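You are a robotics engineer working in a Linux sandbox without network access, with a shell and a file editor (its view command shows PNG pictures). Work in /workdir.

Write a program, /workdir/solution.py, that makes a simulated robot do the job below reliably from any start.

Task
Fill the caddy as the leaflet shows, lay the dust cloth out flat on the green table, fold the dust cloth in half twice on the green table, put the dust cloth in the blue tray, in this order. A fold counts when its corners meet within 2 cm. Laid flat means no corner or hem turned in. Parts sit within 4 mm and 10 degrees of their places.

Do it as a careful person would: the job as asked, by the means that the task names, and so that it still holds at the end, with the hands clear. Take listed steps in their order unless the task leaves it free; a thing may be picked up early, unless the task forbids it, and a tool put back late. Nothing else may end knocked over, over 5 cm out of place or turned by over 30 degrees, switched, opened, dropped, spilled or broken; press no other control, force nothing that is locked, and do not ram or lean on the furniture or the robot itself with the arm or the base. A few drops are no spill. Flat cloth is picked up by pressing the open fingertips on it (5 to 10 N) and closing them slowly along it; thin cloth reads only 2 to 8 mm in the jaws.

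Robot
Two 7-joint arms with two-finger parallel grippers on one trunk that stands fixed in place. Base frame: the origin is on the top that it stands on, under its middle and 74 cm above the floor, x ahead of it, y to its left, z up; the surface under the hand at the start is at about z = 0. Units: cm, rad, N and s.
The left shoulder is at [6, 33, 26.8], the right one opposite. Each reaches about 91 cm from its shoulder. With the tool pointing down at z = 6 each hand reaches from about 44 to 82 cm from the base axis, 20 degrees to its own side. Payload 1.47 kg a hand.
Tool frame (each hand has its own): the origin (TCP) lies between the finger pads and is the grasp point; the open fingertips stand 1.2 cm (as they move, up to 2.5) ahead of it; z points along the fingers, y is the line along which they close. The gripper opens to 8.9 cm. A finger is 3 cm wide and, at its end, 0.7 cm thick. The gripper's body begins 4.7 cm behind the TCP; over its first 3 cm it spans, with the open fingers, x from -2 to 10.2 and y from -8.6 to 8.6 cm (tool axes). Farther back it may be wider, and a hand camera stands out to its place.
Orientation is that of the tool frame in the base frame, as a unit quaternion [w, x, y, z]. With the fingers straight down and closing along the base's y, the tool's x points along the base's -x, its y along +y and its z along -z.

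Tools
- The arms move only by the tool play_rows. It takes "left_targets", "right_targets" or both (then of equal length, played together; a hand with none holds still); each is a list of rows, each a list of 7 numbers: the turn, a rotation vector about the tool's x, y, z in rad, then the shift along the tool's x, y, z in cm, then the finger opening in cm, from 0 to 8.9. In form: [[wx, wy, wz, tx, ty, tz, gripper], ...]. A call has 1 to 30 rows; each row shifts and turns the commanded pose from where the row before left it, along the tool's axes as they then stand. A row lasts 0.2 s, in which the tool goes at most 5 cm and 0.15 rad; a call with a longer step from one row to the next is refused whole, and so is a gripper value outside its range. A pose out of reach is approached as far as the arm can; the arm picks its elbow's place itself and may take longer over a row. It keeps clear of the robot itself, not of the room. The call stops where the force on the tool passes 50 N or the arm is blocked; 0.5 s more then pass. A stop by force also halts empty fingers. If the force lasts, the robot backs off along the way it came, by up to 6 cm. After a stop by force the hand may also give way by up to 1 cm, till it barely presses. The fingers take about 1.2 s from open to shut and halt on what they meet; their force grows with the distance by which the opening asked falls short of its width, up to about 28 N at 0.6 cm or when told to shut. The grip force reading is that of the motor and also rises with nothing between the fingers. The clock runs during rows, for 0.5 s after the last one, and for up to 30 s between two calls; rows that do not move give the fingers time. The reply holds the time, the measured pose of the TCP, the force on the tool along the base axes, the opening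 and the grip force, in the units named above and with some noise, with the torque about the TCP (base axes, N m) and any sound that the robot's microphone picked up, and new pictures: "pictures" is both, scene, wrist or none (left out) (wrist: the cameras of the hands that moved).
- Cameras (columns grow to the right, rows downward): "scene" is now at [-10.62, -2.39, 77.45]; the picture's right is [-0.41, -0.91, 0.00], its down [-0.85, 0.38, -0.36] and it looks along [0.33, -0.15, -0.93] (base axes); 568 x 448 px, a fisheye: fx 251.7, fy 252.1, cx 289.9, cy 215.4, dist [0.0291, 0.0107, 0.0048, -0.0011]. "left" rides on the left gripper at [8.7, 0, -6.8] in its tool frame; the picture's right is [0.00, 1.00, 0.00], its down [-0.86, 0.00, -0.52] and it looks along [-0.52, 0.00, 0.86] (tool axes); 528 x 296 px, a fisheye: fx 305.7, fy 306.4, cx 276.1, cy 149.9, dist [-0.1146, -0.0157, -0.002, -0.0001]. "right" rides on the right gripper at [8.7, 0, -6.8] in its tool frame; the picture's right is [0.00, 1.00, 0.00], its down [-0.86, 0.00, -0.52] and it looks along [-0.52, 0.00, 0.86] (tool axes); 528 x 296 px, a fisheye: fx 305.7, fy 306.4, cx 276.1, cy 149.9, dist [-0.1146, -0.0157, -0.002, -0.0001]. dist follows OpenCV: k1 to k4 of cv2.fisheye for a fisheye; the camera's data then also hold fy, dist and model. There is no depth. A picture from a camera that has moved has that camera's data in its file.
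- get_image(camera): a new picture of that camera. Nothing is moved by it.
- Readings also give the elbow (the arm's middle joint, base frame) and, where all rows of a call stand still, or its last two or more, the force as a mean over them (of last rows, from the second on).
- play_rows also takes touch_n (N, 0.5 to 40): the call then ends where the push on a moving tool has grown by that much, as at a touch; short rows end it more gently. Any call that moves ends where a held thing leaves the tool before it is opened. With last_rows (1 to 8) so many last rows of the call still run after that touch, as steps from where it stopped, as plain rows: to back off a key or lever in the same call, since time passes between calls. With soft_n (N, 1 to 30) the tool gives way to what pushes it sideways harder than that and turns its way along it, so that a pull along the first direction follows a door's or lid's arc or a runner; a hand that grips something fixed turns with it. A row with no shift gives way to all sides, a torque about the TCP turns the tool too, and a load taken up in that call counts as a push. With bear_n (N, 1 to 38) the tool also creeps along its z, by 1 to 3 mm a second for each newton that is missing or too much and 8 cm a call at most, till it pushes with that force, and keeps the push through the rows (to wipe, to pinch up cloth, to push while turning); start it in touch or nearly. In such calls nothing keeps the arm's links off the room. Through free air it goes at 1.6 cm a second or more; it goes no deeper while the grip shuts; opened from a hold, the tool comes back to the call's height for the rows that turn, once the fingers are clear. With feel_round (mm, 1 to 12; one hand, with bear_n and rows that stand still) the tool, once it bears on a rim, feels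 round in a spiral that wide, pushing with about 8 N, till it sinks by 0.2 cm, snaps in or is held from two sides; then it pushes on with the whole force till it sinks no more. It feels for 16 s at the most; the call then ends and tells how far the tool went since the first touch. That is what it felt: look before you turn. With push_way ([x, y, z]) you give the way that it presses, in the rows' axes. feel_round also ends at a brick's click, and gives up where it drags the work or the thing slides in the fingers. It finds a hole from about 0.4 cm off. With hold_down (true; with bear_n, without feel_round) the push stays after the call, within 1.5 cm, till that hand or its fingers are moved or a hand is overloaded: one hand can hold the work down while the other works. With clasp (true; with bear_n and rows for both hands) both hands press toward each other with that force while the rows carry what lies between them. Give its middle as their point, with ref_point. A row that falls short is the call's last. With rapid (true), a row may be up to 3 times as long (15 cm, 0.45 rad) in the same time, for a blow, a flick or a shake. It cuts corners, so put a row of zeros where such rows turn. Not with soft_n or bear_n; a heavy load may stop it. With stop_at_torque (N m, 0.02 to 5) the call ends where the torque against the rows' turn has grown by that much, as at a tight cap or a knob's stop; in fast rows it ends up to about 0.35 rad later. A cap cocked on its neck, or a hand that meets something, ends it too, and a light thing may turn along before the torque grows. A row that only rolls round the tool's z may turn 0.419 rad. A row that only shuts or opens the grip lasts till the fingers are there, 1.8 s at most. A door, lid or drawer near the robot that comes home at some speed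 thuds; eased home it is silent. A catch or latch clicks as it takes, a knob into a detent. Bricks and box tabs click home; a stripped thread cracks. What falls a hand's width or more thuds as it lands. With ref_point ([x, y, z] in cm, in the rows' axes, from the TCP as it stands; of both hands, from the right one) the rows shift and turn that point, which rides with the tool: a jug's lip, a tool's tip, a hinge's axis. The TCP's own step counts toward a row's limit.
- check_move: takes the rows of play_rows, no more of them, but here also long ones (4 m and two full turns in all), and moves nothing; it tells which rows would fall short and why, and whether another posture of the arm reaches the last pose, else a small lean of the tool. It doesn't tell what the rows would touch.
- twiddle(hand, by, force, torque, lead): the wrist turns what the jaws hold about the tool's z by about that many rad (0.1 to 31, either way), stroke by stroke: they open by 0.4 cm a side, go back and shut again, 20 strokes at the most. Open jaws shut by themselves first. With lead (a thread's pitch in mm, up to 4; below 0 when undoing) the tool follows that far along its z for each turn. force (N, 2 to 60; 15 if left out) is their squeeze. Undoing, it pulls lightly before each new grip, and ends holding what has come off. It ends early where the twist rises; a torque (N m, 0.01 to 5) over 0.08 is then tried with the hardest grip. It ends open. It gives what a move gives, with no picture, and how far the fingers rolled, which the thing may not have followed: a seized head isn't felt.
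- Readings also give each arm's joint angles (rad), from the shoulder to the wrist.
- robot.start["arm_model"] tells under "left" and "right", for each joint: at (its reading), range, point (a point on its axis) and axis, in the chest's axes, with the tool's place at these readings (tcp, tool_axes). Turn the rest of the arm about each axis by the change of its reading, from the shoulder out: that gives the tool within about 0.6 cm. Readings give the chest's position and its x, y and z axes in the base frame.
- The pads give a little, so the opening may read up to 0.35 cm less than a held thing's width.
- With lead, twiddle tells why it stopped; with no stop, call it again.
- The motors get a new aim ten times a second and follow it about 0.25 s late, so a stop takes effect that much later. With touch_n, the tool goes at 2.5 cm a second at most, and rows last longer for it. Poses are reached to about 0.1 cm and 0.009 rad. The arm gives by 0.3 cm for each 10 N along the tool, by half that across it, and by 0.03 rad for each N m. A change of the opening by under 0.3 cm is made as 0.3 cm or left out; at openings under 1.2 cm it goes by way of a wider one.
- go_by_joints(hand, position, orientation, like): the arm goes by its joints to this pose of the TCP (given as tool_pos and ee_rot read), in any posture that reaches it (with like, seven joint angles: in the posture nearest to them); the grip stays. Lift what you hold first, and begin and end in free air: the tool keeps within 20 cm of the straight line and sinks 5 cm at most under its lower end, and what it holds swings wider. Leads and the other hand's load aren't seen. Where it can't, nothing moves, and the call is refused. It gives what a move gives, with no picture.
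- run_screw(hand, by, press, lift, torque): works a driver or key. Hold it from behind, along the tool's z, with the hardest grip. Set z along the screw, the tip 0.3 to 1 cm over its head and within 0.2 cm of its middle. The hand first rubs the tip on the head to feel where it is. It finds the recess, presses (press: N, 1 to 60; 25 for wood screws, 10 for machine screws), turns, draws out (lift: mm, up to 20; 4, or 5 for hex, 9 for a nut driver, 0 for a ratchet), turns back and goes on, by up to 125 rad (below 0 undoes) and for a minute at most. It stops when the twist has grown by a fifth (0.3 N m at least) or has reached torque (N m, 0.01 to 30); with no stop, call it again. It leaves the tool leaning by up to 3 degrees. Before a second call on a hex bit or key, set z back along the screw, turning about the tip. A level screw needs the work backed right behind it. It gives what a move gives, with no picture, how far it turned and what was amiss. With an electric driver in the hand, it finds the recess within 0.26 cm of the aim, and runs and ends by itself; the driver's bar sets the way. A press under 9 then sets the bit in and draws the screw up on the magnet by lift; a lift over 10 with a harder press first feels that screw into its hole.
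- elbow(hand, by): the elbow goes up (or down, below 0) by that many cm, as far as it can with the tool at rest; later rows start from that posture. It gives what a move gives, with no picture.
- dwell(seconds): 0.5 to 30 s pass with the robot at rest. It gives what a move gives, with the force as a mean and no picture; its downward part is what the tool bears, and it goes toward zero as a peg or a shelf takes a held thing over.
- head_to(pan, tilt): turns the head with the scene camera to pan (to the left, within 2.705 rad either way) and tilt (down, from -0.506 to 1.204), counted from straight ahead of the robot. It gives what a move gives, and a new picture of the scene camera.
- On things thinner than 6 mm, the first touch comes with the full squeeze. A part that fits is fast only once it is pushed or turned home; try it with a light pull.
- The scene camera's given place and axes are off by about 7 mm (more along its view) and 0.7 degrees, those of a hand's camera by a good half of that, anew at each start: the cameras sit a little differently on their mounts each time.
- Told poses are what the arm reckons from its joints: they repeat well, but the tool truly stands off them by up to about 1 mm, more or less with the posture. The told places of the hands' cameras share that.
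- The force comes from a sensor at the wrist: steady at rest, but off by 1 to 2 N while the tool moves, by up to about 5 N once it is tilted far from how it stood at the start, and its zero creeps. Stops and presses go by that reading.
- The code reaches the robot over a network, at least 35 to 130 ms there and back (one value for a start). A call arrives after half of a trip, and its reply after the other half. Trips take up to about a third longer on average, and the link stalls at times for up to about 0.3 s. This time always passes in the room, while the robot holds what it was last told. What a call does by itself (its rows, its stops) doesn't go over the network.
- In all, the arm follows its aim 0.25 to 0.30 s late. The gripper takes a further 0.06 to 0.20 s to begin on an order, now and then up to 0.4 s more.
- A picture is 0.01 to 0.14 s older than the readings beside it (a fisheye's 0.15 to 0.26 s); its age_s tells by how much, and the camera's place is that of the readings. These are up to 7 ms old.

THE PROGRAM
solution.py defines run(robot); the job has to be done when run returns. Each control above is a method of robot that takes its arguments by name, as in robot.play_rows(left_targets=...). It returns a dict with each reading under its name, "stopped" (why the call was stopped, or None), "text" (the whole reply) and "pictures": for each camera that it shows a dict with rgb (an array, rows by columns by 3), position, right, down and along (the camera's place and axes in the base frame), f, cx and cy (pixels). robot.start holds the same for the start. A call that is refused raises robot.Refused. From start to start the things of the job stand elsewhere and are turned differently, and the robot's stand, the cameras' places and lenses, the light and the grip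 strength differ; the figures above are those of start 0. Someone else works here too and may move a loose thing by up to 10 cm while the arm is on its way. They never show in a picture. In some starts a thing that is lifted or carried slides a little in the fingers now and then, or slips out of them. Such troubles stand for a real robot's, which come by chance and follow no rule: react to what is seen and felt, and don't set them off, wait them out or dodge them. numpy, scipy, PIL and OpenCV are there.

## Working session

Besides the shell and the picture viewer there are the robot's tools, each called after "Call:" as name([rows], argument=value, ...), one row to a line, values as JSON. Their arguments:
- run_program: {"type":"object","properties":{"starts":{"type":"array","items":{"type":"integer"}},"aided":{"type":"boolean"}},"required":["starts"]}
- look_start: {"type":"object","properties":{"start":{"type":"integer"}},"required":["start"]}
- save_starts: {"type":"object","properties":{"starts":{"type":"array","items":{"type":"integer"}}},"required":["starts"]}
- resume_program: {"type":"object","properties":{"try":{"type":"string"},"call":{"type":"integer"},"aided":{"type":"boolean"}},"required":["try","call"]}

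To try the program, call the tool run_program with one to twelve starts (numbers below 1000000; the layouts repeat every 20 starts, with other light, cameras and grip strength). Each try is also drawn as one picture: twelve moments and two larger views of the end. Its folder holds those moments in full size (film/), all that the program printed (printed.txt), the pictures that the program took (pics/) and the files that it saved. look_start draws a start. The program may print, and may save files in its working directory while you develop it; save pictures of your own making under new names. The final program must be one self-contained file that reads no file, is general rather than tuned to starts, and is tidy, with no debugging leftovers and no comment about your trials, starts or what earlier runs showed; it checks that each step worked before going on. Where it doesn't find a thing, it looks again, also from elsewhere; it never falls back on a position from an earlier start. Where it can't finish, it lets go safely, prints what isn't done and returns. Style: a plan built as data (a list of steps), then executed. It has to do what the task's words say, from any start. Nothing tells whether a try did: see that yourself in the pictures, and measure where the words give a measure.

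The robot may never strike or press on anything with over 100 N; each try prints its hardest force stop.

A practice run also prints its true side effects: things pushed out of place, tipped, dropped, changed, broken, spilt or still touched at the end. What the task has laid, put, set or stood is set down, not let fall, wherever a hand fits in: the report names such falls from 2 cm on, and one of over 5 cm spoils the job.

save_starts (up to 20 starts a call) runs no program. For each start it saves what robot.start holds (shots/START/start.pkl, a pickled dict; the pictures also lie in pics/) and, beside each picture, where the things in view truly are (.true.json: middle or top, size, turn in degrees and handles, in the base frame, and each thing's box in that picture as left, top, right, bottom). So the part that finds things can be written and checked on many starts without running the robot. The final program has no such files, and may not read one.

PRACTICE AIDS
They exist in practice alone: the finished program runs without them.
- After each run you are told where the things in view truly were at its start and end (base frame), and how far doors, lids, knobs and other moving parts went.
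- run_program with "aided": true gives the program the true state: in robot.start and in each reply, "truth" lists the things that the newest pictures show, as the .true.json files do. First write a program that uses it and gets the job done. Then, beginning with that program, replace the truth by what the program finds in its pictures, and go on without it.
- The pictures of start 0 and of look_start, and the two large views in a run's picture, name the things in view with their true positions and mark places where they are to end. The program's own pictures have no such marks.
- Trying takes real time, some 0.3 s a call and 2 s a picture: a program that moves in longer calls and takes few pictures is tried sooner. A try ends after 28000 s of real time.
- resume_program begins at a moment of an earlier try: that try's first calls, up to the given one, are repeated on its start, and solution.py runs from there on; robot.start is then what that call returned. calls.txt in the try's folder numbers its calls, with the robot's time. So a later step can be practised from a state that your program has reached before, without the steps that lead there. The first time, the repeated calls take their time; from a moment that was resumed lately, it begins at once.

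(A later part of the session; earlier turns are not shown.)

```bash
cd /workdir && cat src/a_base.py src/c_arms.py src/e_tray.py
```

```text
"""Fill the caddy, then spread the dust cloth, fold it twice and put it in the tray.

Lengths are in cm and angles in degrees.  A pose is (x, y, z, yaw, lean_x, lean_y); for a
hand, the lean is how far its fingers point away from straight down, and toward where.
"""
import math

import cv2
import numpy as np
from scipy.ndimage import gaussian_filter1d, grey_opening
from scipy.optimize import least_squares
from scipy.spatial.transform import Rotation

LEFT, RIGHT = 'left', 'right'
OTHER, SIDE = {LEFT: RIGHT, RIGHT: LEFT}, {LEFT: 1, RIGHT: -1}
SHOULDER = {LEFT: np.array([6.0, 33.0]), RIGHT: np.array([6.0, -33.0])}
UP = np.array([0.0, 0.0, 1.0])
FINGERS_DOWN = np.diag([-1.0, 1.0, -1.0])
WIDE_OPEN = 8.9


class Trouble(Exception):
    """A step did not come off."""


# ---------------------------------------------------------------- geometry

def norm(v):
    return np.linalg.norm(v, axis=-1)


def unit(angle):
    return np.array([math.cos(math.radians(angle)), math.sin(math.radians(angle))])


def heading(v):
    return math.degrees(math.atan2(v[1], v[0]))


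def cross(a, b):
    return a[..., 0] * b[..., 1] - a[..., 1] * b[..., 0]


def nearest(angle, reference, period=360):
    """The equivalent of an angle that lies nearest to a reference."""
    return reference + (angle - reference + period / 2) % period - period / 2


def rotation(vector):
    return cv2.Rodrigues(np.radians(np.asarray(vector, float)))[0]


def pose(xy, z=0.0, yaw=0.0, lean=(0.0, 0.0)):
    return np.array([xy[0], xy[1], z, yaw, lean[0], lean[1]], float)


def frame(p):
    return rotation([p[5], -p[4], 0]) @ rotation([0, 0, p[3]])


def tool_axes(p):
    return frame(p) @ FINGERS_DOWN


def pose_of(place, axes, yaw_near):
    """The pose with this place and frame."""
    up = axes[:, 2]
    lean = -up[:2] / (norm(up[:2]) + 1e-12) * math.degrees(math.acos(np.clip(up[2], -1, 1)))
    ahead = rotation([lean[1], -lean[0], 0]).T @ axes[:, 0]
    return pose(place, place[2], nearest(heading(ahead), yaw_near), lean)


def carried(thing, before, after):
    """Where a thing goes that rides with something which goes from one pose to another."""
    return pose_of(to_base(after, to_local(before, thing[:3])), frame(after) @ frame(before).T @ frame(thing),
                   thing[3] + after[3] - before[3])


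def to_base(p, points):
    return np.asarray(points, float) @ frame(p).T + p[:3]


def to_local(p, points):
    return (np.asarray(points, float) - p[:3]) @ frame(p)


def meeting_point(rays):
    """The point nearest to some rays, each a start and a direction, and by how much it misses them."""
    across = [np.eye(3) - np.outer(way, way) / (way @ way) for _, way in rays]
    point = np.linalg.solve(sum(across), sum(a @ start for a, (start, _) in zip(across, rays)))
    return point, max(norm(a @ (point - start)) for a, (start, _) in zip(across, rays))


def at_height(p, z):
    return np.array([p[0], p[1], z, *p[3:]])


def shifted(p, xy=(0.0, 0.0), z=0.0):
    return p + [xy[0], xy[1], z, 0, 0, 0]


def azimuth(hand, xy):
    return heading(np.asarray(xy[:2]) - SHOULDER[hand])


def easy_pose(hand, xy, z, pitch=0.0, turn=0.0):
    """Hand pose with the wrist turned from its middle and the fingers pitched to the camera's side."""
    way = azimuth(hand, xy) + turn
    return pose(xy, z, way + 180, unit(way) * pitch)


def fingertips(xy, z, yaw, lean=(0, 0), opening=0.0, finger=0):
    """The hand pose that puts the fingertips, or with finger +1 or -1 one of them, at a place."""
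    p = pose(xy, z, yaw, lean)
    reach = np.interp(opening, (2.8, 4.4, 5.9, 7.3, 8.9), (2.6, 2.45, 2.2, 1.85, 1.2))
    return np.concatenate([to_base(p, (0, -finger * opening / 2, reach)), p[3:]])


def upright(hand, xy, z, yaw):
    """Fingertips at a place, with no more lean than keeps the wrist away from the arm's own foot."""
    slope = np.clip((23.5 - norm(np.asarray(xy[:2]) - SHOULDER[hand])) / 29.6, 0, 0.5)
    return fingertips(xy, z, yaw, -unit(azimuth(hand, xy)) * math.degrees(math.asin(slope)))


def side_by_side(xy, z, way, span, pitch=0.0, opening=0.0):
    """Both hands abreast, closing along a heading and pitched back against it, placed by their lower fingertips."""
    return {hand: fingertips(np.asarray(xy[:2]) + unit(way + 90) * side * span / 2, z, way + 270, -unit(way) * pitch,
                             opening, np.sign(pitch)) for hand, side in SIDE.items()}


# ---------------------------------------------------------------- pictures

class Grid:
    """Cells over a part of the table; rows run along x and columns along y."""

    def __init__(self, x_from, x_to, y_from, y_to, cell):
        self.cell = cell
        self.origin = np.array([x_from, y_from], float)
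        self.xy = np.stack(np.meshgrid(np.arange(x_from, x_to, cell), np.arange(y_from, y_to, cell),
                                       indexing='ij'), -1)
        self.possible = np.ones(self.xy.shape[:2], bool)

    @classmethod
    def around(cls, xy, radius, cell):
        return cls(xy[0] - radius, xy[0] + radius + cell / 2, xy[1] - radius, xy[1] + radius + cell / 2, cell)

    def points(self, z):
        return np.dstack([self.xy, np.full(self.xy.shape[:2], float(z))])


class View:
    """A fisheye picture with the place it was taken from."""

    def __init__(self, picture, mount):
        self.rgb = picture['rgb'].astype(np.float32)
        self.focus = np.array([picture['f'], picture['fy']])
        self.middle = np.array([picture['cx'], picture['cy']])
        self.distortion = np.array(picture['dist'])
        self.told_place = np.array(picture['position'], float)
        self.told_axes = np.array([picture['right'], picture['down'], picture['along']], float).T
        self.remount(mount)

    def remount(self, mount):
        """Correct the told place by a shift and a turn of the camera on its mount."""
        self.place = self.told_place + self.told_axes @ mount[:3]
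        self.axes = self.told_axes @ rotation(mount[3:])

    def project(self, points):
        q = (np.asarray(points, float) - self.place) @ self.axes
        off_axis = norm(q[..., :2]) + 1e-9
        angle = np.arctan2(off_axis, q[..., 2])
        bent = angle * (1 + sum(k * angle ** (2 * i + 2) for i, k in enumerate(self.distortion)))
        pixels = q[..., :2] * (bent / off_axis)[..., None] * self.focus + self.middle
        pixels[angle > 1.05] = -99
        return pixels.astype(np.float32)

    def colours(self, points):
        """The colours seen at a table of points; NaN where they are out of the picture."""
        return cv2.remap(self.rgb, self.project(points), None, cv2.INTER_LINEAR, borderValue=(np.nan,) * 3)


def warmth(rgb):
    return rgb[..., 0] - rgb[..., 2]


def blueness(rgb):
    return rgb[..., 2] - rgb[..., 0]


def whiteness(rgb):
    return np.minimum(rgb[..., 0], rgb[..., 2])


def redness(rgb):
    return 100 * np.log((rgb[..., 0] + 12) / (rgb[..., 1] + 12))


def deep_redness(rgb):
    return redness(rgb) - 0.5 * rgb[..., 1]


def lightness(rgb):
    return rgb[..., 0]


def match(image, grid, paint, radius, yaws=(0,)):
    """Best likeness of an image to a pattern paint(u, v) at each cell, and the yaw that gives it."""
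    xy = Grid.around((0, 0), round(radius / grid.cell) * grid.cell, grid.cell).xy
    seen = (~np.isnan(image)).astype(np.float32)
    image = np.nan_to_num(image - np.nansum(image) / max(seen.sum(), 1)).astype(np.float32)
    best, best_yaw = np.zeros(image.shape), np.zeros(image.shape)

    def total(values, kernel):
        return cv2.filter2D(values, -1, kernel.astype(np.float32), borderType=cv2.BORDER_CONSTANT)

    for yaw in yaws:
        pattern = paint(xy @ unit(yaw), xy @ unit(yaw + 90))
        used = ~np.isnan(pattern)
        pattern, used = np.nan_to_num(pattern), used / used.sum()
        share = total(seen, used) + 1e-6
        mean, pattern_mean = total(image, used) / share, total(seen, used * pattern) / share
        spread = total(image ** 2, used) / share - mean ** 2
        pattern_spread = total(seen, used * pattern ** 2) / share - pattern_mean ** 2
        likeness = (total(image, used * pattern) / share - mean * pattern_mean) / np.sqrt(
            (np.maximum(spread, 0) + 40) * (np.maximum(pattern_spread, 0) + 1e-3))
        likeness *= np.clip(share / 0.75, 0, 1) * grid.possible
        best_yaw[likeness > best] = yaw
        best = np.maximum(best, likeness)
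    return best, best_yaw


def peak(values):
    return np.unravel_index(np.argmax(values), values.shape)


# ---------------------------------------------------------------- fitting shapes to edges
# A shape is a function of the camera's place in the thing's own frame.  It gives the thing's
# visible edges, each as points, tangents, and the way in which a colour channel rises there.

def circle_edge(middle, radius, rising, count=32, facing=None, arc=72):
    """A level circle; the channel rises outward (+1) or inward (-1).  With facing, only that side."""
    angles = np.arange(count) * 2 * np.pi / count
    out = np.stack([np.cos(angles), np.sin(angles), 0 * angles], 1)
    if facing is not None:
        out = out[out[:, :2] @ facing[:2] > math.cos(math.radians(arc)) * norm(facing[:2])]
    return middle + out * radius, np.cross(UP, out), out * rising


def line_edge(start, end, rising, count=16):
    points = np.linspace(start, end, count)
    tangent = (points[-1] - points[0]) / norm(points[-1] - points[0])
    return points, np.tile(tangent, (count, 1)), np.tile(rising, (count, 1))


def box_edges(camera, half, top):
    """The outline of a box on the table, with the channel rising inward."""
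    edges = []
    for angle in (0, 90, 180, 270):
        out, along = np.append(unit(angle), 0), np.append(unit(angle + 90), 0)
        middle, reach = out * (np.abs(out[:2]) @ half), np.abs(along[:2]) @ half - 0.8
        if (camera - middle) @ out < 0:
            middle = middle + UP * top
        edges.append(line_edge(middle - along * reach, middle + along * reach, -out))
    return edges


def snap_edges(view, shape, channel, where, reach):
    """Pair the edge points of a shape with the rays on which the picture has those edges."""
    points, tangents, ways = map(np.vstack, zip(*shape(to_local(where, view.place))))
    step, rim = 0.03, 10
    offsets = np.arange(-reach - rim * step, reach + rim * step, step)
    probes = to_base(where, points[:, None] + ways[:, None] * offsets[:, None])
    slope = gaussian_filter1d(channel(view.colours(probes)), 2.5, axis=1, order=1)[:, rim:-rim]
    in_view = ~np.isnan(slope).any(1)
    slope = np.nan_to_num(slope)
    steepest = slope.argmax(1)
    good = in_view & (steepest > 0) & (steepest < slope.shape[1] - 1) & (slope.max(1) > 1.2)
    steepest = steepest[good]
    before, top, after = (slope[good, steepest + i] for i in (-1, 0, 1))
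    found = offsets[rim + steepest] + step * (before - after) / (2 * (before - 2 * top + after) - 1e-9)
    rays = (to_base(where, points[good] + ways[good] * found[:, None]) - view.place) @ view.axes
    return points[good], tangents[good], rays, len(points)


def edge_misses(view, pairs, where):
    """By how many pixels each edge point misses its ray."""
    points, tangents, rays, _ = pairs
    across = np.cross(rays @ view.axes.T, tangents @ frame(where).T)
    sight = to_base(where, points) - view.place
    return view.focus[0] * (across * sight).sum(1) / (norm(across) * norm(sight))


def fit_shape(views, shape, channel, guess, slack, reaches=(0.9, 0.5, 0.3), mount=None):
    """Fit a thing's pose, within a slack for each number, and the camera's mount if one is given.

    Returns the pose, the share of the edges that each view bears out, and the mount.
    """
    slack = np.concatenate([slack, np.full(6, 0.0 if mount is None else 0.3)])
    start = np.concatenate([guess, np.zeros(6) if mount is None else mount])
    free = np.flatnonzero(slack)

    def apply(change):
        values = start.copy()
        values[free] += change
        if mount is not None:
            for view in views:
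                view.remount(values[6:])
        return values

    def misses(change):
        where = apply(change)[:6]
        pixels = np.concatenate([edge_misses(v, p, where) for v, p in zip(views, pairs)]) / (2 * reach)
        return np.concatenate([np.sign(pixels) * np.sqrt(np.log1p(pixels ** 2)), 0.6 * change / slack[free]])

    change = np.zeros(len(free))
    for reach in reaches:
        where = apply(change)[:6]
        pairs = [snap_edges(view, shape, channel, where, reach) for view in views]
        change = least_squares(misses, change, max_nfev=25).x
    values = apply(change)
    shares = [np.sum(np.abs(edge_misses(v, p, values[:6])) < 1.5) / p[3] for v, p in zip(views, pairs)]
    return values[:6], shares, values[6:]


# ---------------------------------------------------------------- the arms

class Arms:
    """Moves the hands through poses and keeps the newest readings."""

    def __init__(self, robot):
        self.robot = robot
        self.reading = robot.start
        self.opening = {LEFT: WIDE_OPEN, RIGHT: WIDE_OPEN}
        self.mount = {camera: np.zeros(6) for camera in (LEFT, RIGHT, 'scene')}

    def pose(self, hand):
        place = np.array(self.reading[hand + '_tool_pos'], float)
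        w, x, y, z = self.reading[hand + '_ee_rot']
        roll = math.degrees(self.reading[hand + '_joint angles'][6]) * (1 if hand == RIGHT else -1)
        return pose_of(place, Rotation.from_quat([x, y, z, w]).as_matrix() @ FINGERS_DOWN,
                       azimuth(hand, place) + 180 - roll)

    def width(self, hand):
        return self.reading[hand + '_grip_width']

    def force(self, hand):
        return np.array(self.reading.get(hand + '_mean force') or self.reading[hand + '_ft_force'], float)

    def look(self, camera):
        return View(self.robot.get_image(camera=camera)['pictures'][camera], self.mount[camera])

    def play(self, rows, **options):
        """Play rows for one or both hands; False if they were stopped or fell short."""
        for first in range(0, max(map(len, rows.values())), 30):
            self.reading = self.robot.play_rows(
                **{hand + '_targets': some[first:first + 30] for hand, some in rows.items()}, **options)
            if self.reading['stopped'] or 'out of reach' in self.reading['text']:
                return False
        return True

    def rows(self, hand, start, goal, count, opening=None):
        """Rows from one pose to another, and from the present opening to a new one."""
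        path = np.linspace(start, goal, count + 1)
        axes = [tool_axes(p) for p in path]
        openings = np.linspace(self.opening[hand], self.opening[hand] if opening is None else opening, count + 1)
        self.opening[hand] = openings[-1]
        return [[*Rotation.from_matrix(axes[i].T @ axes[i + 1]).as_rotvec().tolist(),
                 *(axes[i].T @ (path[i + 1, :3] - path[i, :3])).tolist(), float(openings[i + 1])]
                for i in range(count)]

    def move(self, *stations, step=4.5, rest=0, opening=None, **options):
        """Go through stations at step cm a row; False if the way was not finished.

        A station is {hand: pose}, or a pair of that and an opening which the fingers come to along the way.
        """
        stations = [station if isinstance(station, tuple) else (station, None) for station in stations]
        self.opening.update(opening or {})
        now = {hand: self.pose(hand) for hand in set(opening or {}).union(*(poses for poses, _ in stations))}
        rows = {hand: [] for hand in now}
        for poses, width in stations:
            count = max(math.ceil(max(norm((goal - now[hand])[:3]) / step,
                                      (abs((goal - now[hand])[3]) + norm((goal - now[hand])[4:])) / 8.4,
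                                      0 if width is None else abs(width - self.opening[hand]) / 0.8, 1))
                        for hand, goal in poses.items())
            for hand in now:
                rows[hand] += self.rows(hand, now[hand], poses.get(hand, now[hand]), count, width)
            now.update(poses)
        for hand in now:
            rows[hand] += self.rows(hand, now[hand], now[hand], 1) * rest
        return self.play(rows, **options)

    def mind_elbows(self):
        """Raise an elbow that has swung out to the side, where the upper arm could meet the leaflet."""
        for hand in SIDE:
            ahead = unit(azimuth(hand, to_base(self.pose(hand), UP * 27)))
            if abs(cross(ahead, np.array(self.reading[hand + '_elbow'][:2]) - SHOULDER[hand])) > 11:
                self.reading = self.robot.elbow(hand=hand, by=20)

    def go(self, *stations, **options):
        """A move that has to get there."""
        self.mind_elbows()
        if not self.move(*stations, **options):
            raise Trouble(self.reading['stopped'] or 'a pose is out of reach')

    def fingers(self, opening, rest=1):
        self.move(opening=opening, rest=rest)

    def raised(self, z, *hands):
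        return {hand: at_height(self.pose(hand), max(z, self.pose(hand)[2])) for hand in hands}

    def rise(self, hand, z, **options):
        return self.move(self.raised(z, hand), **options)


def hand_outline(opening):
    """Points on the outside of a gripper with its camera, in the frame of its pose."""
    points = [(x, side * (opening / 2 + thickness * part), z)
              for z, thickness in ((-2.5, 0.7), (-1.0, 1.1), (0.5, 1.7), (2.5, 2.8), (4.7, 4.15), (7.5, 4.15))
              for x in (-1.5, 0, 1.5) for side in (-1, 1) for part in (0, 0.5, 1)]
    points += [(x, y, z) for x in (-10.2, -8, -6, -4) for y in (-2.5, 0, 2.5) for z in (4.7, 9)]
    points += [(*unit(angle) * (5, 6.5), z) for angle in range(0, 360, 30) for z in (9, 16, 23)]
    return np.array(points)


def gap_to_post(points, xy, radius, top):
    return np.maximum(norm(points[..., :2] - xy[:2]) - radius, points[..., 2] - top)


def gap_to_box(points, where, half, top):
    return np.maximum((np.abs(to_local(where, points)[..., :2]) - half).max(-1), points[..., 2] - top)


def gap_to_leaflet(points, leaflet):
    u, v, z = np.moveaxis(to_local(leaflet, points), -1, 0)
    return np.max([np.abs(u) - LEAFLET_HALF, 0.9 * (z * LEAFLET_SLOPE - v), v - LEAFLET_DEPTH, z - LEAFLET_HEIGHT], 0)


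def wrist_in_reach(hand, p):
    """Whether the wrist is neither too near its shoulder nor too far from it, and within its roll.

    A hand that is pitched far has to point to its own side, or its elbow swings out there.
    """
    wrist = to_base(p, UP * 27)
    reach, turn = norm(wrist[:2] - SHOULDER[hand]), p[3] - 180 - azimuth(hand, wrist)
    if norm(p[4:]) > 40:
        return 26 < reach < 66 and 15 < SIDE[hand] * turn < 125
    return 19.5 < reach < 71 and abs(turn) < 168

# ---------------------------------------------------------------- the tray

TRAY_HALF, TRAY_TOP, TRAY_FLOOR, TRAY_WALL = np.array([12.0, 15.5]), 3.5, 0.4, 0.5
ASIDE = {LEFT: pose((30, 42), 30, 195), RIGHT: pose((30, -48), 32, 155)}


def tray_shape(camera):
    return box_edges(camera, TRAY_HALF, TRAY_TOP)


def tray_pattern(u, v):
    outside = np.maximum(np.abs(u) - TRAY_HALF[0], np.abs(v) - TRAY_HALF[1])
    return np.where((outside < 2.5) & (outside > -2.5), (outside < 0) * 1.0, np.nan)


def tints(rgb):
    """How red and how yellow each colour is, whatever its brightness."""
    logs = np.log(rgb + 6)
    return logs[..., 0] - logs[..., 1], logs[..., 1] - logs[..., 2]


def table_tint(view):
    """The tints of the table, which is the greenest large surface that isn't blue or yellow."""
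    rgb = view.colours(Grid(8, 48, -45, 40, 0.5).points(0))
    red, yellow = tints(rgb)
    plain = (rgb[..., 1] > 50) & (yellow > 0) & (yellow < 0.4)
    if plain.sum() < 50:
        raise Trouble('the table is not in view')
    green = plain & (red < np.percentile(red[plain], 12) + 0.06)
    return np.median(red[green]), np.median(yellow[green])


def table_edge(view, start, way, tray):
    """How far the table reaches along a way from the points of a line on it."""
    steps = np.arange(0, 26, 0.1)
    points = start[:, None] + steps[:, None] * way
    slopes = gaussian_filter1d(np.log(view.colours(points) + 6), 2, axis=1, order=1)
    slopes[gap_to_box(points, tray, TRAY_HALF + 3, TRAY_TOP) < 0] = np.nan
    slopes = np.ma.median(np.ma.masked_invalid(slopes), 0).filled(0)
    change = norm(slopes - slopes.mean(1, keepdims=True)) + 0.1 * np.abs(slopes.mean(1))
    first = np.argmax(change > 0.5 * change.max())
    return start[0] @ way + steps[first + np.argmax(change[first:first + 8])]


class Tray:
    """The left hand slides the tray out of the way to make room for the cloth, and back."""

    def __init__(self, arms):
        self.arms = arms
        self.where = self.home = None
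        self.far_edge = self.left_edge = None

    def search(self, views):
        likeness, where = best_place(views, Grid(10, 56, -25, 50, 0.5), TRAY_TOP - 1, blueness, tray_pattern, 23, range(0, 180, 3))
        return where if likeness > 0.35 else None

    def locate(self):
        """Find the tray from above, trying one place after another."""
        spots = [(27, 12), (30, 28), (30, -4)]
        for xy in spots if self.where is None else [self.where[:2] - (5, 0)] + spots:
            self.arms.rise(LEFT, 20)
            self.arms.go({LEFT: pose((max(xy[0], 27), xy[1]), 38, 180, (22, 0))}, rest=1)
            view = self.arms.look(LEFT)
            rough = self.search([view])
            if rough is not None:
                where, (share,), _ = fit_shape([view], tray_shape, blueness, rough, (5, 5, 0, 20, 0, 0), (1.5, 0.8, 0.5))
                if share > 0.4:
                    self.where = where
                    return view
        raise Trouble('the tray was not found')

    def calibrate(self):
        """See the tray from three sides, which shows how the camera sits on the hand, and find the table's edges."""
        for _ in range(3):
            views = [self.locate()]
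            for turn in (-70, 0, 70):
                yaw = 175 + turn
                self.arms.go({LEFT: pose(np.maximum(self.where[:2], (29, -99)) - unit(yaw) * 2, 34, yaw, unit(yaw) * -12)}, rest=1)
                views.append(self.arms.look(LEFT))
            where, shares, mount = fit_shape(views, tray_shape, blueness, self.where, (5, 5, 0, 20, 0, 0),
                                             (1.3, 0.8, 0.5, 0.3), np.zeros(6))
            if min(shares) > 0.4:
                self.where = self.home = where
                self.arms.mount[LEFT] = mount
                return
        raise Trouble('the tray could not be measured')

    def find_edges(self):
        self.arms.go({LEFT: pose((44, 22), 36, 180, (24, 0))}, rest=1)
        view = self.arms.look(LEFT)
        self.far_edge = table_edge(view, np.linspace((40, -10, 0), (40, 36, 0), 46), np.array([1, 0, 0]), self.where)
        self.left_edge = table_edge(view, np.linspace((20, 34, 0), (self.far_edge - 1, 34, 0), 40), np.array([0, 1, 0]), self.where)

    def slide(self, goal):
        """Slide the tray by its right wall, by way of the middle of the table, clear of the arm's foot."""
        arms = self.arms
        for _ in range(5):
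            self.locate()
            yaw = nearest(self.where[3], goal[3], 180)
            if norm((self.where - goal)[:2]) < 1.5 and abs(yaw - goal[3]) < 4:
                return
            start = pose(self.where, 0, yaw)
            lane = self.lane()
            path = [goal] if abs((start - goal)[1]) < 4 else [pose((lane, start[1]), 0, 90), pose((lane, goal[1]), 0, 90), goal]
            wall = pose(to_base(start, (TRAY_WALL / 2 - TRAY_HALF[0], 0, 0)), TRAY_TOP + 0.4, yaw + 90)
            arms.go({LEFT: at_height(wall, 10)}, opening={LEFT: 3.0})
            if arms.move({LEFT: wall}, step=0.5, touch_n=6):
                arms.fingers({LEFT: 0})
                if arms.width(LEFT) > 0.1:
                    arms.move(*[{LEFT: carried(wall, start, p)} for p in path], step=0.5, touch_n=14)
                arms.fingers({LEFT: 3.0})
            arms.rise(LEFT, 12)
            self.where = goal
        raise Trouble('the tray could not be moved')

    def measure(self):
        self.arms.reading = self.arms.robot.head_to(pan=0, tilt=1.05)
        self.calibrate()
        self.find_edges()

    def lane(self):
        return min(33.0, self.far_edge - 16.0)

    def slide_aside(self):
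        self.slide(pose((self.lane(), min(self.left_edge - 8, 42)), 0, 90))

    def slide_to_packet(self):
        self.slide(pose((self.lane(), 26.5), 0, 90))

    def slide_home(self):
        if self.home is not None:
            self.slide(pose(self.home, 0, nearest(self.home[3], 90, 180)))
```

```bash
cd /workdir && cat dev/tail_full.py dev/exp.py dev/spy.py dev/res.sh dev/lg.sh dev/corn.py my/f7.py my/t4.py; ls; ls runs 2>/dev/null | tail -20
```

```text
SPY = None
def note(*a): res('n%d t%d' % (SPY.n, SPY.t), *a)
def cloth_truth():
    c = [t for t in SPY.truth if t['name'] == 'dust cloth']
    if not c or 'own_corners' not in c[0]: return ''
    C = np.array(c[0]['own_corners']); return 'true sides %s open %s top %s' % (sides(C).tolist(), c[0]['lies_open'], c[0]['top_z'])
def after(owner, name, tell):
    f = getattr(owner, name)
    def wrapped(*a, **k):
        r = f(*a, **k); note(name, tell(r, *a)); return r
    setattr(owner, name, wrapped)
after(Spreader, 'stretch', lambda r, s, *a: '%s %.1f w %s' % (r, s.span or 0, [s.arms.width(h) for h in SIDE]))
after(Spreader, 'catch_lowest', lambda r, s, h, *a: '%s w %s' % (OTHER[h], s.arms.width(OTHER[h])))
def true_lowest():
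    c = [t for t in SPY.truth if t['name'] == 'dust cloth']
    return sorted(c[0]['own_corners'], key=lambda q: q[2])[:2] if c and 'own_corners' in c[0] else ''
after(Spreader, 'find_lowest', lambda r, s, *a: '%s true %s' % (r[0].round(1) if r[1] else 'None z%.0f' % r[0][2], true_lowest()))
after(Cloth, 'pinch_tip', lambda r, s, h, *a: '%s %s w %s' % (h, r, s.arms.width(h)))
_cov = is_covered
def is_covered(*a):
    r = _cov(*a); note('covered', r); return r
after(Sheet, 'measures', lambda r, s, *a: '%s mid %s way %.1f %.1f x %.1f flaw %.1f %s' % (r, s.middle.round(1), s.way, s.depth, s.width, s.flaw, cloth_truth()))
after(Folder, 'grip_at_edge', lambda r, s, *a: [s.arms.width(h) for h in SIDE])
after(Folder, 'free_end', lambda r, s, *a: '%s %.1f' % (r[0].round(1), r[1]))
after(Tray, 'find_edges', lambda r, s: '%.1f %.1f home %s' % (s.far_edge, s.left_edge, s.home[[0, 1, 3]].round(1)))
real_plan, real_run = plan, run
def dump(objs, name):
    arms, caddy, tray, cloth = objs
    state = [{k: v for k, v in o.__dict__.items() if k not in ('robot', 'reading', 'arms', 'caddy', 'tray', 'view', 'table_view')} for o in objs]
    pickle.dump((name, state), open('state_%d.pkl' % SPY.n, 'wb'))
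RESUME, FRESH_STARTS, STOP_AFTER, NO_CADDY = None, 1, None, False
def plan(*objs):
    steps = real_plan(*objs); out = []; skip = [None]
    if RESUME:
        skip[0], state = pickle.load(open(RESUME, 'rb'))
        for o, d in zip(objs, state): o.__dict__.update(d)
        if 'left_tool_pos' not in objs[0].reading: objs[0].reading = SPY.dwell(seconds=0.5)
    for name, action, back in steps:
        def step(name=name, action=action):
            if skip[0] and name != skip[0]: return
            skip[0] = None
            if NO_CADDY and 'in the caddy' in name: return
            dump(objs, name); note('>>', name)
            try: action()
            except Exception as e:
                note('!!', repr(e)[:200], '@', '>'.join(f.name for f in traceback.extract_tb(e.__traceback__)[1:] if f.name not in ('wrapped', '<lambda>'))); raise
            if name == STOP_AFTER: raise SystemExit
        out.append((name, step, back))
    return out
def run(robot):
    global SPY, print
    SPY = Spy(robot); said = []; real_print = print; print = lambda *a, **k: real_print(*a, **k) if k else said.append(' '.join(map(str, a)))
    try: real_run(SPY)
    except SystemExit: said.append('stopped early')
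    finally: real_print(len(said) - 1, 'troubles;', said[-1][:100] if said else '')
def setup(robot, state):
    global SPY
    SPY = Spy(robot); arms = Arms(SPY); caddy, tray = Caddy(arms), Tray(arms); cloth = Cloth(arms, caddy, tray)
    for o, d in zip((arms, caddy, tray, cloth), pickle.load(open('/workdir/runs/' + state, 'rb'))[1]): o.__dict__.update(d)
    if 'left_tool_pos' not in arms.reading: arms.reading = SPY.dwell(seconds=0.5)
    for h in SIDE: arms.opening[h] = 0 if arms.width(h) < 1.5 else round(min(arms.width(h), 8.9), 1)
    return SPY, arms, caddy, tray, cloth
def rep(tag, cam='scene'):
    C, t = corners(SPY, cam); note(tag, str(C.tolist()).replace(' ', ''), sides(C), t['lies_open'], t['top_z']); return C

# ---- dev only
import sys, time, json, pickle, traceback
np.set_printoptions(precision=2, suppress=True, linewidth=200)
LOG = open('log.txt', 'w', buffering=1)
def log(*a): print(*a, file=LOG)
class Spy:
    def __init__(s, robot): s.r = robot; s.start = robot.start; s.n = 0; s.truth = robot.start.get('truth', []); s.t = 0; s.Refused = robot.Refused
    def __getattr__(s, name):
        f = getattr(s.r, name)
        def call(**kw):
            r = f(**kw); s.n += 1
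            if r.get('truth'): s.truth = r['truth']
            who = '>'.join(fr.name for fr in traceback.extract_stack()[:-1] if fr.name not in ('play', 'move', 'go', 'run', '<module>', 'call', 'wrapped', '<lambda>', '<genexpr>', 'real_run', 'step') and 'solution' in fr.filename)
            s.t = r.get('t', s.t)
            if name == 'get_image':
                c = [t for t in r.get('truth') or [] if t['name'] == 'dust cloth']
                log(s.n, who, 'PIC', kw['camera'], *([str(c[0].get('own_corners')).replace(' ', ''), c[0].get('lies_open'), c[0].get('top_z')] if c else [])); return r
            if name == 'head_to': log(s.n, who, 'HEAD '); return r
            if 'left_tool_pos' not in r: log(s.n, who, name, r['text'][:100]); return r
            a = Arms.__new__(Arms); a.reading = r
            hands = [h for h in (LEFT, RIGHT) if h + '_targets' in kw or kw.get('hand') == h]
            odd = [l[l.find("(row"):][:130] if "(row" in l else l[:150] for l in r['text'].split('\n') if any(w in l for w in ('out of reach', 'sound', 'fall short', 'felt', 'sank'))]
            log(s.n, who, 't%.0f' % r['t'], *[f"{h[0]}{a.pose(h).round(1).tolist()} F{a.force(h).round(1).tolist()} w{a.width(h)} e{np.round(r[h+'_elbow']).astype(int).tolist()}".replace(' ', '').replace('F', ' F').replace('w', ' w').replace('e[', ' e[') for h in hands], (r['stopped'] or '').split(':')[-1][:42], *odd)
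            return r
        return call
def trace(owner, *names):
    for name in names:
        def make(f, name):
            def wrapped(*a, **k):
                r = f(*a, **k); log('   =', name, *[x for x in a if isinstance(x, str)], str(r)[:300].replace('array', '').replace('\n', '')); return r
            return wrapped
        if isinstance(owner, dict): owner[name] = make(owner[name], name)
        else: setattr(owner, name, make(getattr(owner, name), name))
def truth(robot, tag='', cam='scene'):
    r = robot.get_image(camera=cam)
    for t in robot.truth:
        if t['name'] == 'dust cloth':
            log('   TRUTH', tag, t['own_corners'], 'open', t['lies_open'], 'top', t['top_z']); return np.array(t['own_corners'])

def corners(robot, cam='scene'):
    robot.get_image(camera=cam)
    t = [t for t in robot.truth if t['name'] == 'dust cloth'][0]
    return np.array(t['own_corners']), t
def sides(C): return np.array([norm(C[i] - C[j]) for i, j in ((0,1),(2,3),(1,2),(0,3),(0,2),(1,3))]).round(1)
RES = open('res.txt', 'w', buffering=1)
def res(*a): print(*a, file=RES)
def report(robot, tag):
    C, t = corners(robot); res(tag, 'n', robot.n, sides(C), C.tolist(), t['lies_open'], t['top_z']); return C

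def variant(options):
    import os
    f = '/workdir/my/counter'; k = int(open(f).read()) if os.path.exists(f) else 0
    open(f, 'w').write(str(k + 1)); res('variant', options[k % len(options)]); return options[k % len(options)]
#!/bin/bash
# res.sh run : short form of the notes of all starts of a run
for d in /workdir/runs/$1*; do echo "== ${d##*/}"; grep -vE "in the caddy|>> (measure|take the|lay the|make room)|find_lowest \[" $d/res.txt | sed 's/ t[0-9]* / /; s/Trouble//; s/pinch_tip/pt/; s/catch_lowest/catch/; s/true sides/T/; s/find_lowest None \(z[0-9]*\).*/lowest? \1/; s/measures/M/; s/ right/ R/; s/ left/ L/; s/True/ok/; s/False/NO/' | cut -c1-170 | awk '/!!|>>| M /{if(b)print b; b=""; print; next}{b=b $0 " | "}END{if(b)print b}'; done
#!/bin/bash
# lg.sh run from to
awk -v a=$2 -v b=$3 '$1>=a && $1<=b' /workdir/runs/${1/s/_start}/log.txt | sed 's/lay_flat>//; s/take_long_edge>//; s/>outline>look//; s/ e\[[^]]*\]//g; s/-0\.0/0/g; s/\.0\([],]\)/\1/g; s/the force on the tool changed by as much/TOUCH/' | cut -c1-${4:-220}
import sys, glob, re, numpy as np
np.set_printoptions(precision=1, suppress=True, linewidth=200)
for d in sorted(glob.glob('/workdir/runs/' + sys.argv[1] + '*')):
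    for l in open(d + '/log.txt'):
        w = l.split()
        if len(w) > 4 and w[2] == 'PIC' and w[4].startswith('[[') and re.search('fold_once|fold_again|stow', w[1]) and 'pick' not in w[1]:
            tag = w[1].replace('attempt>', '').replace('>from_above>cells>look', '').replace('>cells>look', '')
            if 'is_seated' in tag or 'bring' in tag or float(w[5]) > 0.7: continue
            C = np.array(eval(w[4]))
            print(d[-2:], w[0], tag[:22].ljust(22), C[0], *['%s' % (C[i] - C[j]).round(1) for i, j in ((3, 0), (2, 1), (1, 0), (2, 3))], w[6])
exec(open('/workdir/dev/lib.py').read())
sys.path.insert(0, '/workdir/dev'); import pics as P
import os
ims = []
for run, n in P.wanted(sys.argv[1:]):
    d = '/workdir/runs/' + run
    st = sorted(glob.glob(d + '/state_*.pkl'), key=lambda f: int(f.split('_')[-1][:-4])); _, S = pickle.load(open(st[-1], 'rb'))
    f, c = P.pic_of(run, n); w = [l.split() for l in open(d + '/log.txt') if l.startswith('%d ' % c)][0]
    C = np.array(eval(w[4])); v = load_view(f, S[0]['mount'][LEFT]); print(run, c, w[4])
    for k in range(4):
        g = Grid.around(C[k, :2] + 2 * (C.mean(0) - C[k])[:2] / norm((C.mean(0) - C[k])[:2]), 6, 0.06)
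        im = np.nan_to_num(v.colours(g.points(0.2)))[::-1, ::-1, ::-1].astype(np.uint8).copy()
        q = ((g.xy[-1, -1] - C[k, :2]) / 0.06).astype(int); cv2.circle(im, (int(q[1]), int(q[0])), 2, (0, 0, 255), -1)
        ims.append(P.label(im, '%s %d c%d' % (run[-3:], c, k)))
P.montage(ims, 8)
NO_CADDY = True; FRESH_STARTS = 2
_stow = Folder.stow
PATHS = {'old': ([(3.8, 1, 30, 7), (3.8, -2.6, 33, 7), (0.3, -2.6, 40, 7)], [(0.3, 0.4, 40, 4)]), 'new': (UNDER_THE_EDGE, LIFT_THE_FLAP)}
def stow(f):
    arms, cloth = f.arms, f.cloth; brink = np.array([cloth.edge, 0])
    def w(): return [arms.width(h) for h in SIDE]
    if not getattr(f, 'tested', 0):
      f.tested = 1
      for over, names in ((2.7, ('new', 'old')), (2.2, ('new', 'old')), (3.2, ('new',)), (2.7, ('new',))):
        f.drag_to_edge(over)
        for name in names:
            under, lift = PATHS[name]
            arms.go(side_by_side(brink + (2, 0), 8, 0, GRIP_SPAN, 30, under[0][3]), opening={LEFT: under[0][3], RIGHT: under[0][3]})
            C0 = corners(SPY, 'left')[0]
            arms.move(*f.along(under, brink, 0), step=1, touch_n=8); arms.move(*f.along(lift, brink, 0), step=0.6)
            ws = []
            for higher in (0, 0, 0.5, 1.0):
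                arms.move(*f.along([(-0.3, 0.7 + higher, 40, o) for o in (2.5, 0)], brink, 0), step=0.6, rest=2); ws.append(w())
                if max(w()) < 1: break
            C = corners(SPY, 'left')[0]
            note('GRIP', over, name, 'low', C0[0, [0, 2]], 'w', *ws, 'gap', sides(C).max())
            arms.move(*f.along([(-0.3, 0.7, 40, 3)] + lift[::-1] + under[::-1], brink, 0), step=1.2)
        arms.go(arms.raised(14, LEFT, RIGHT))
        cloth.drag({h: (cloth.edge + over - 6, s * GRIP_SPAN / 2) for h, s in SIDE.items()}, {h: (cloth.edge - 10, s * GRIP_SPAN / 2) for h, s in SIDE.items()}, {LEFT: 270, RIGHT: 270})
        try: f.inspect((cloth.edge - 12, 0), 24, SHORT / 2 - 0.5, LONG / 2 - 0.2, 0.7, 0.9, 0.8)
        except Trouble: pass
    _stow(f)
Folder.stow = stow
__pycache__
dev
my
pics
runs
shots
solution.py
src
start0
058_start42
058_start49
058_start66
058_start76
059_start76
060_start76
061_start81
061_start84
061_start86
061_start87
061_start90
061_start96
062_start76
063_start76
064_start101
064_start104
064_start106
064_start107
064_start110
064_start116
```

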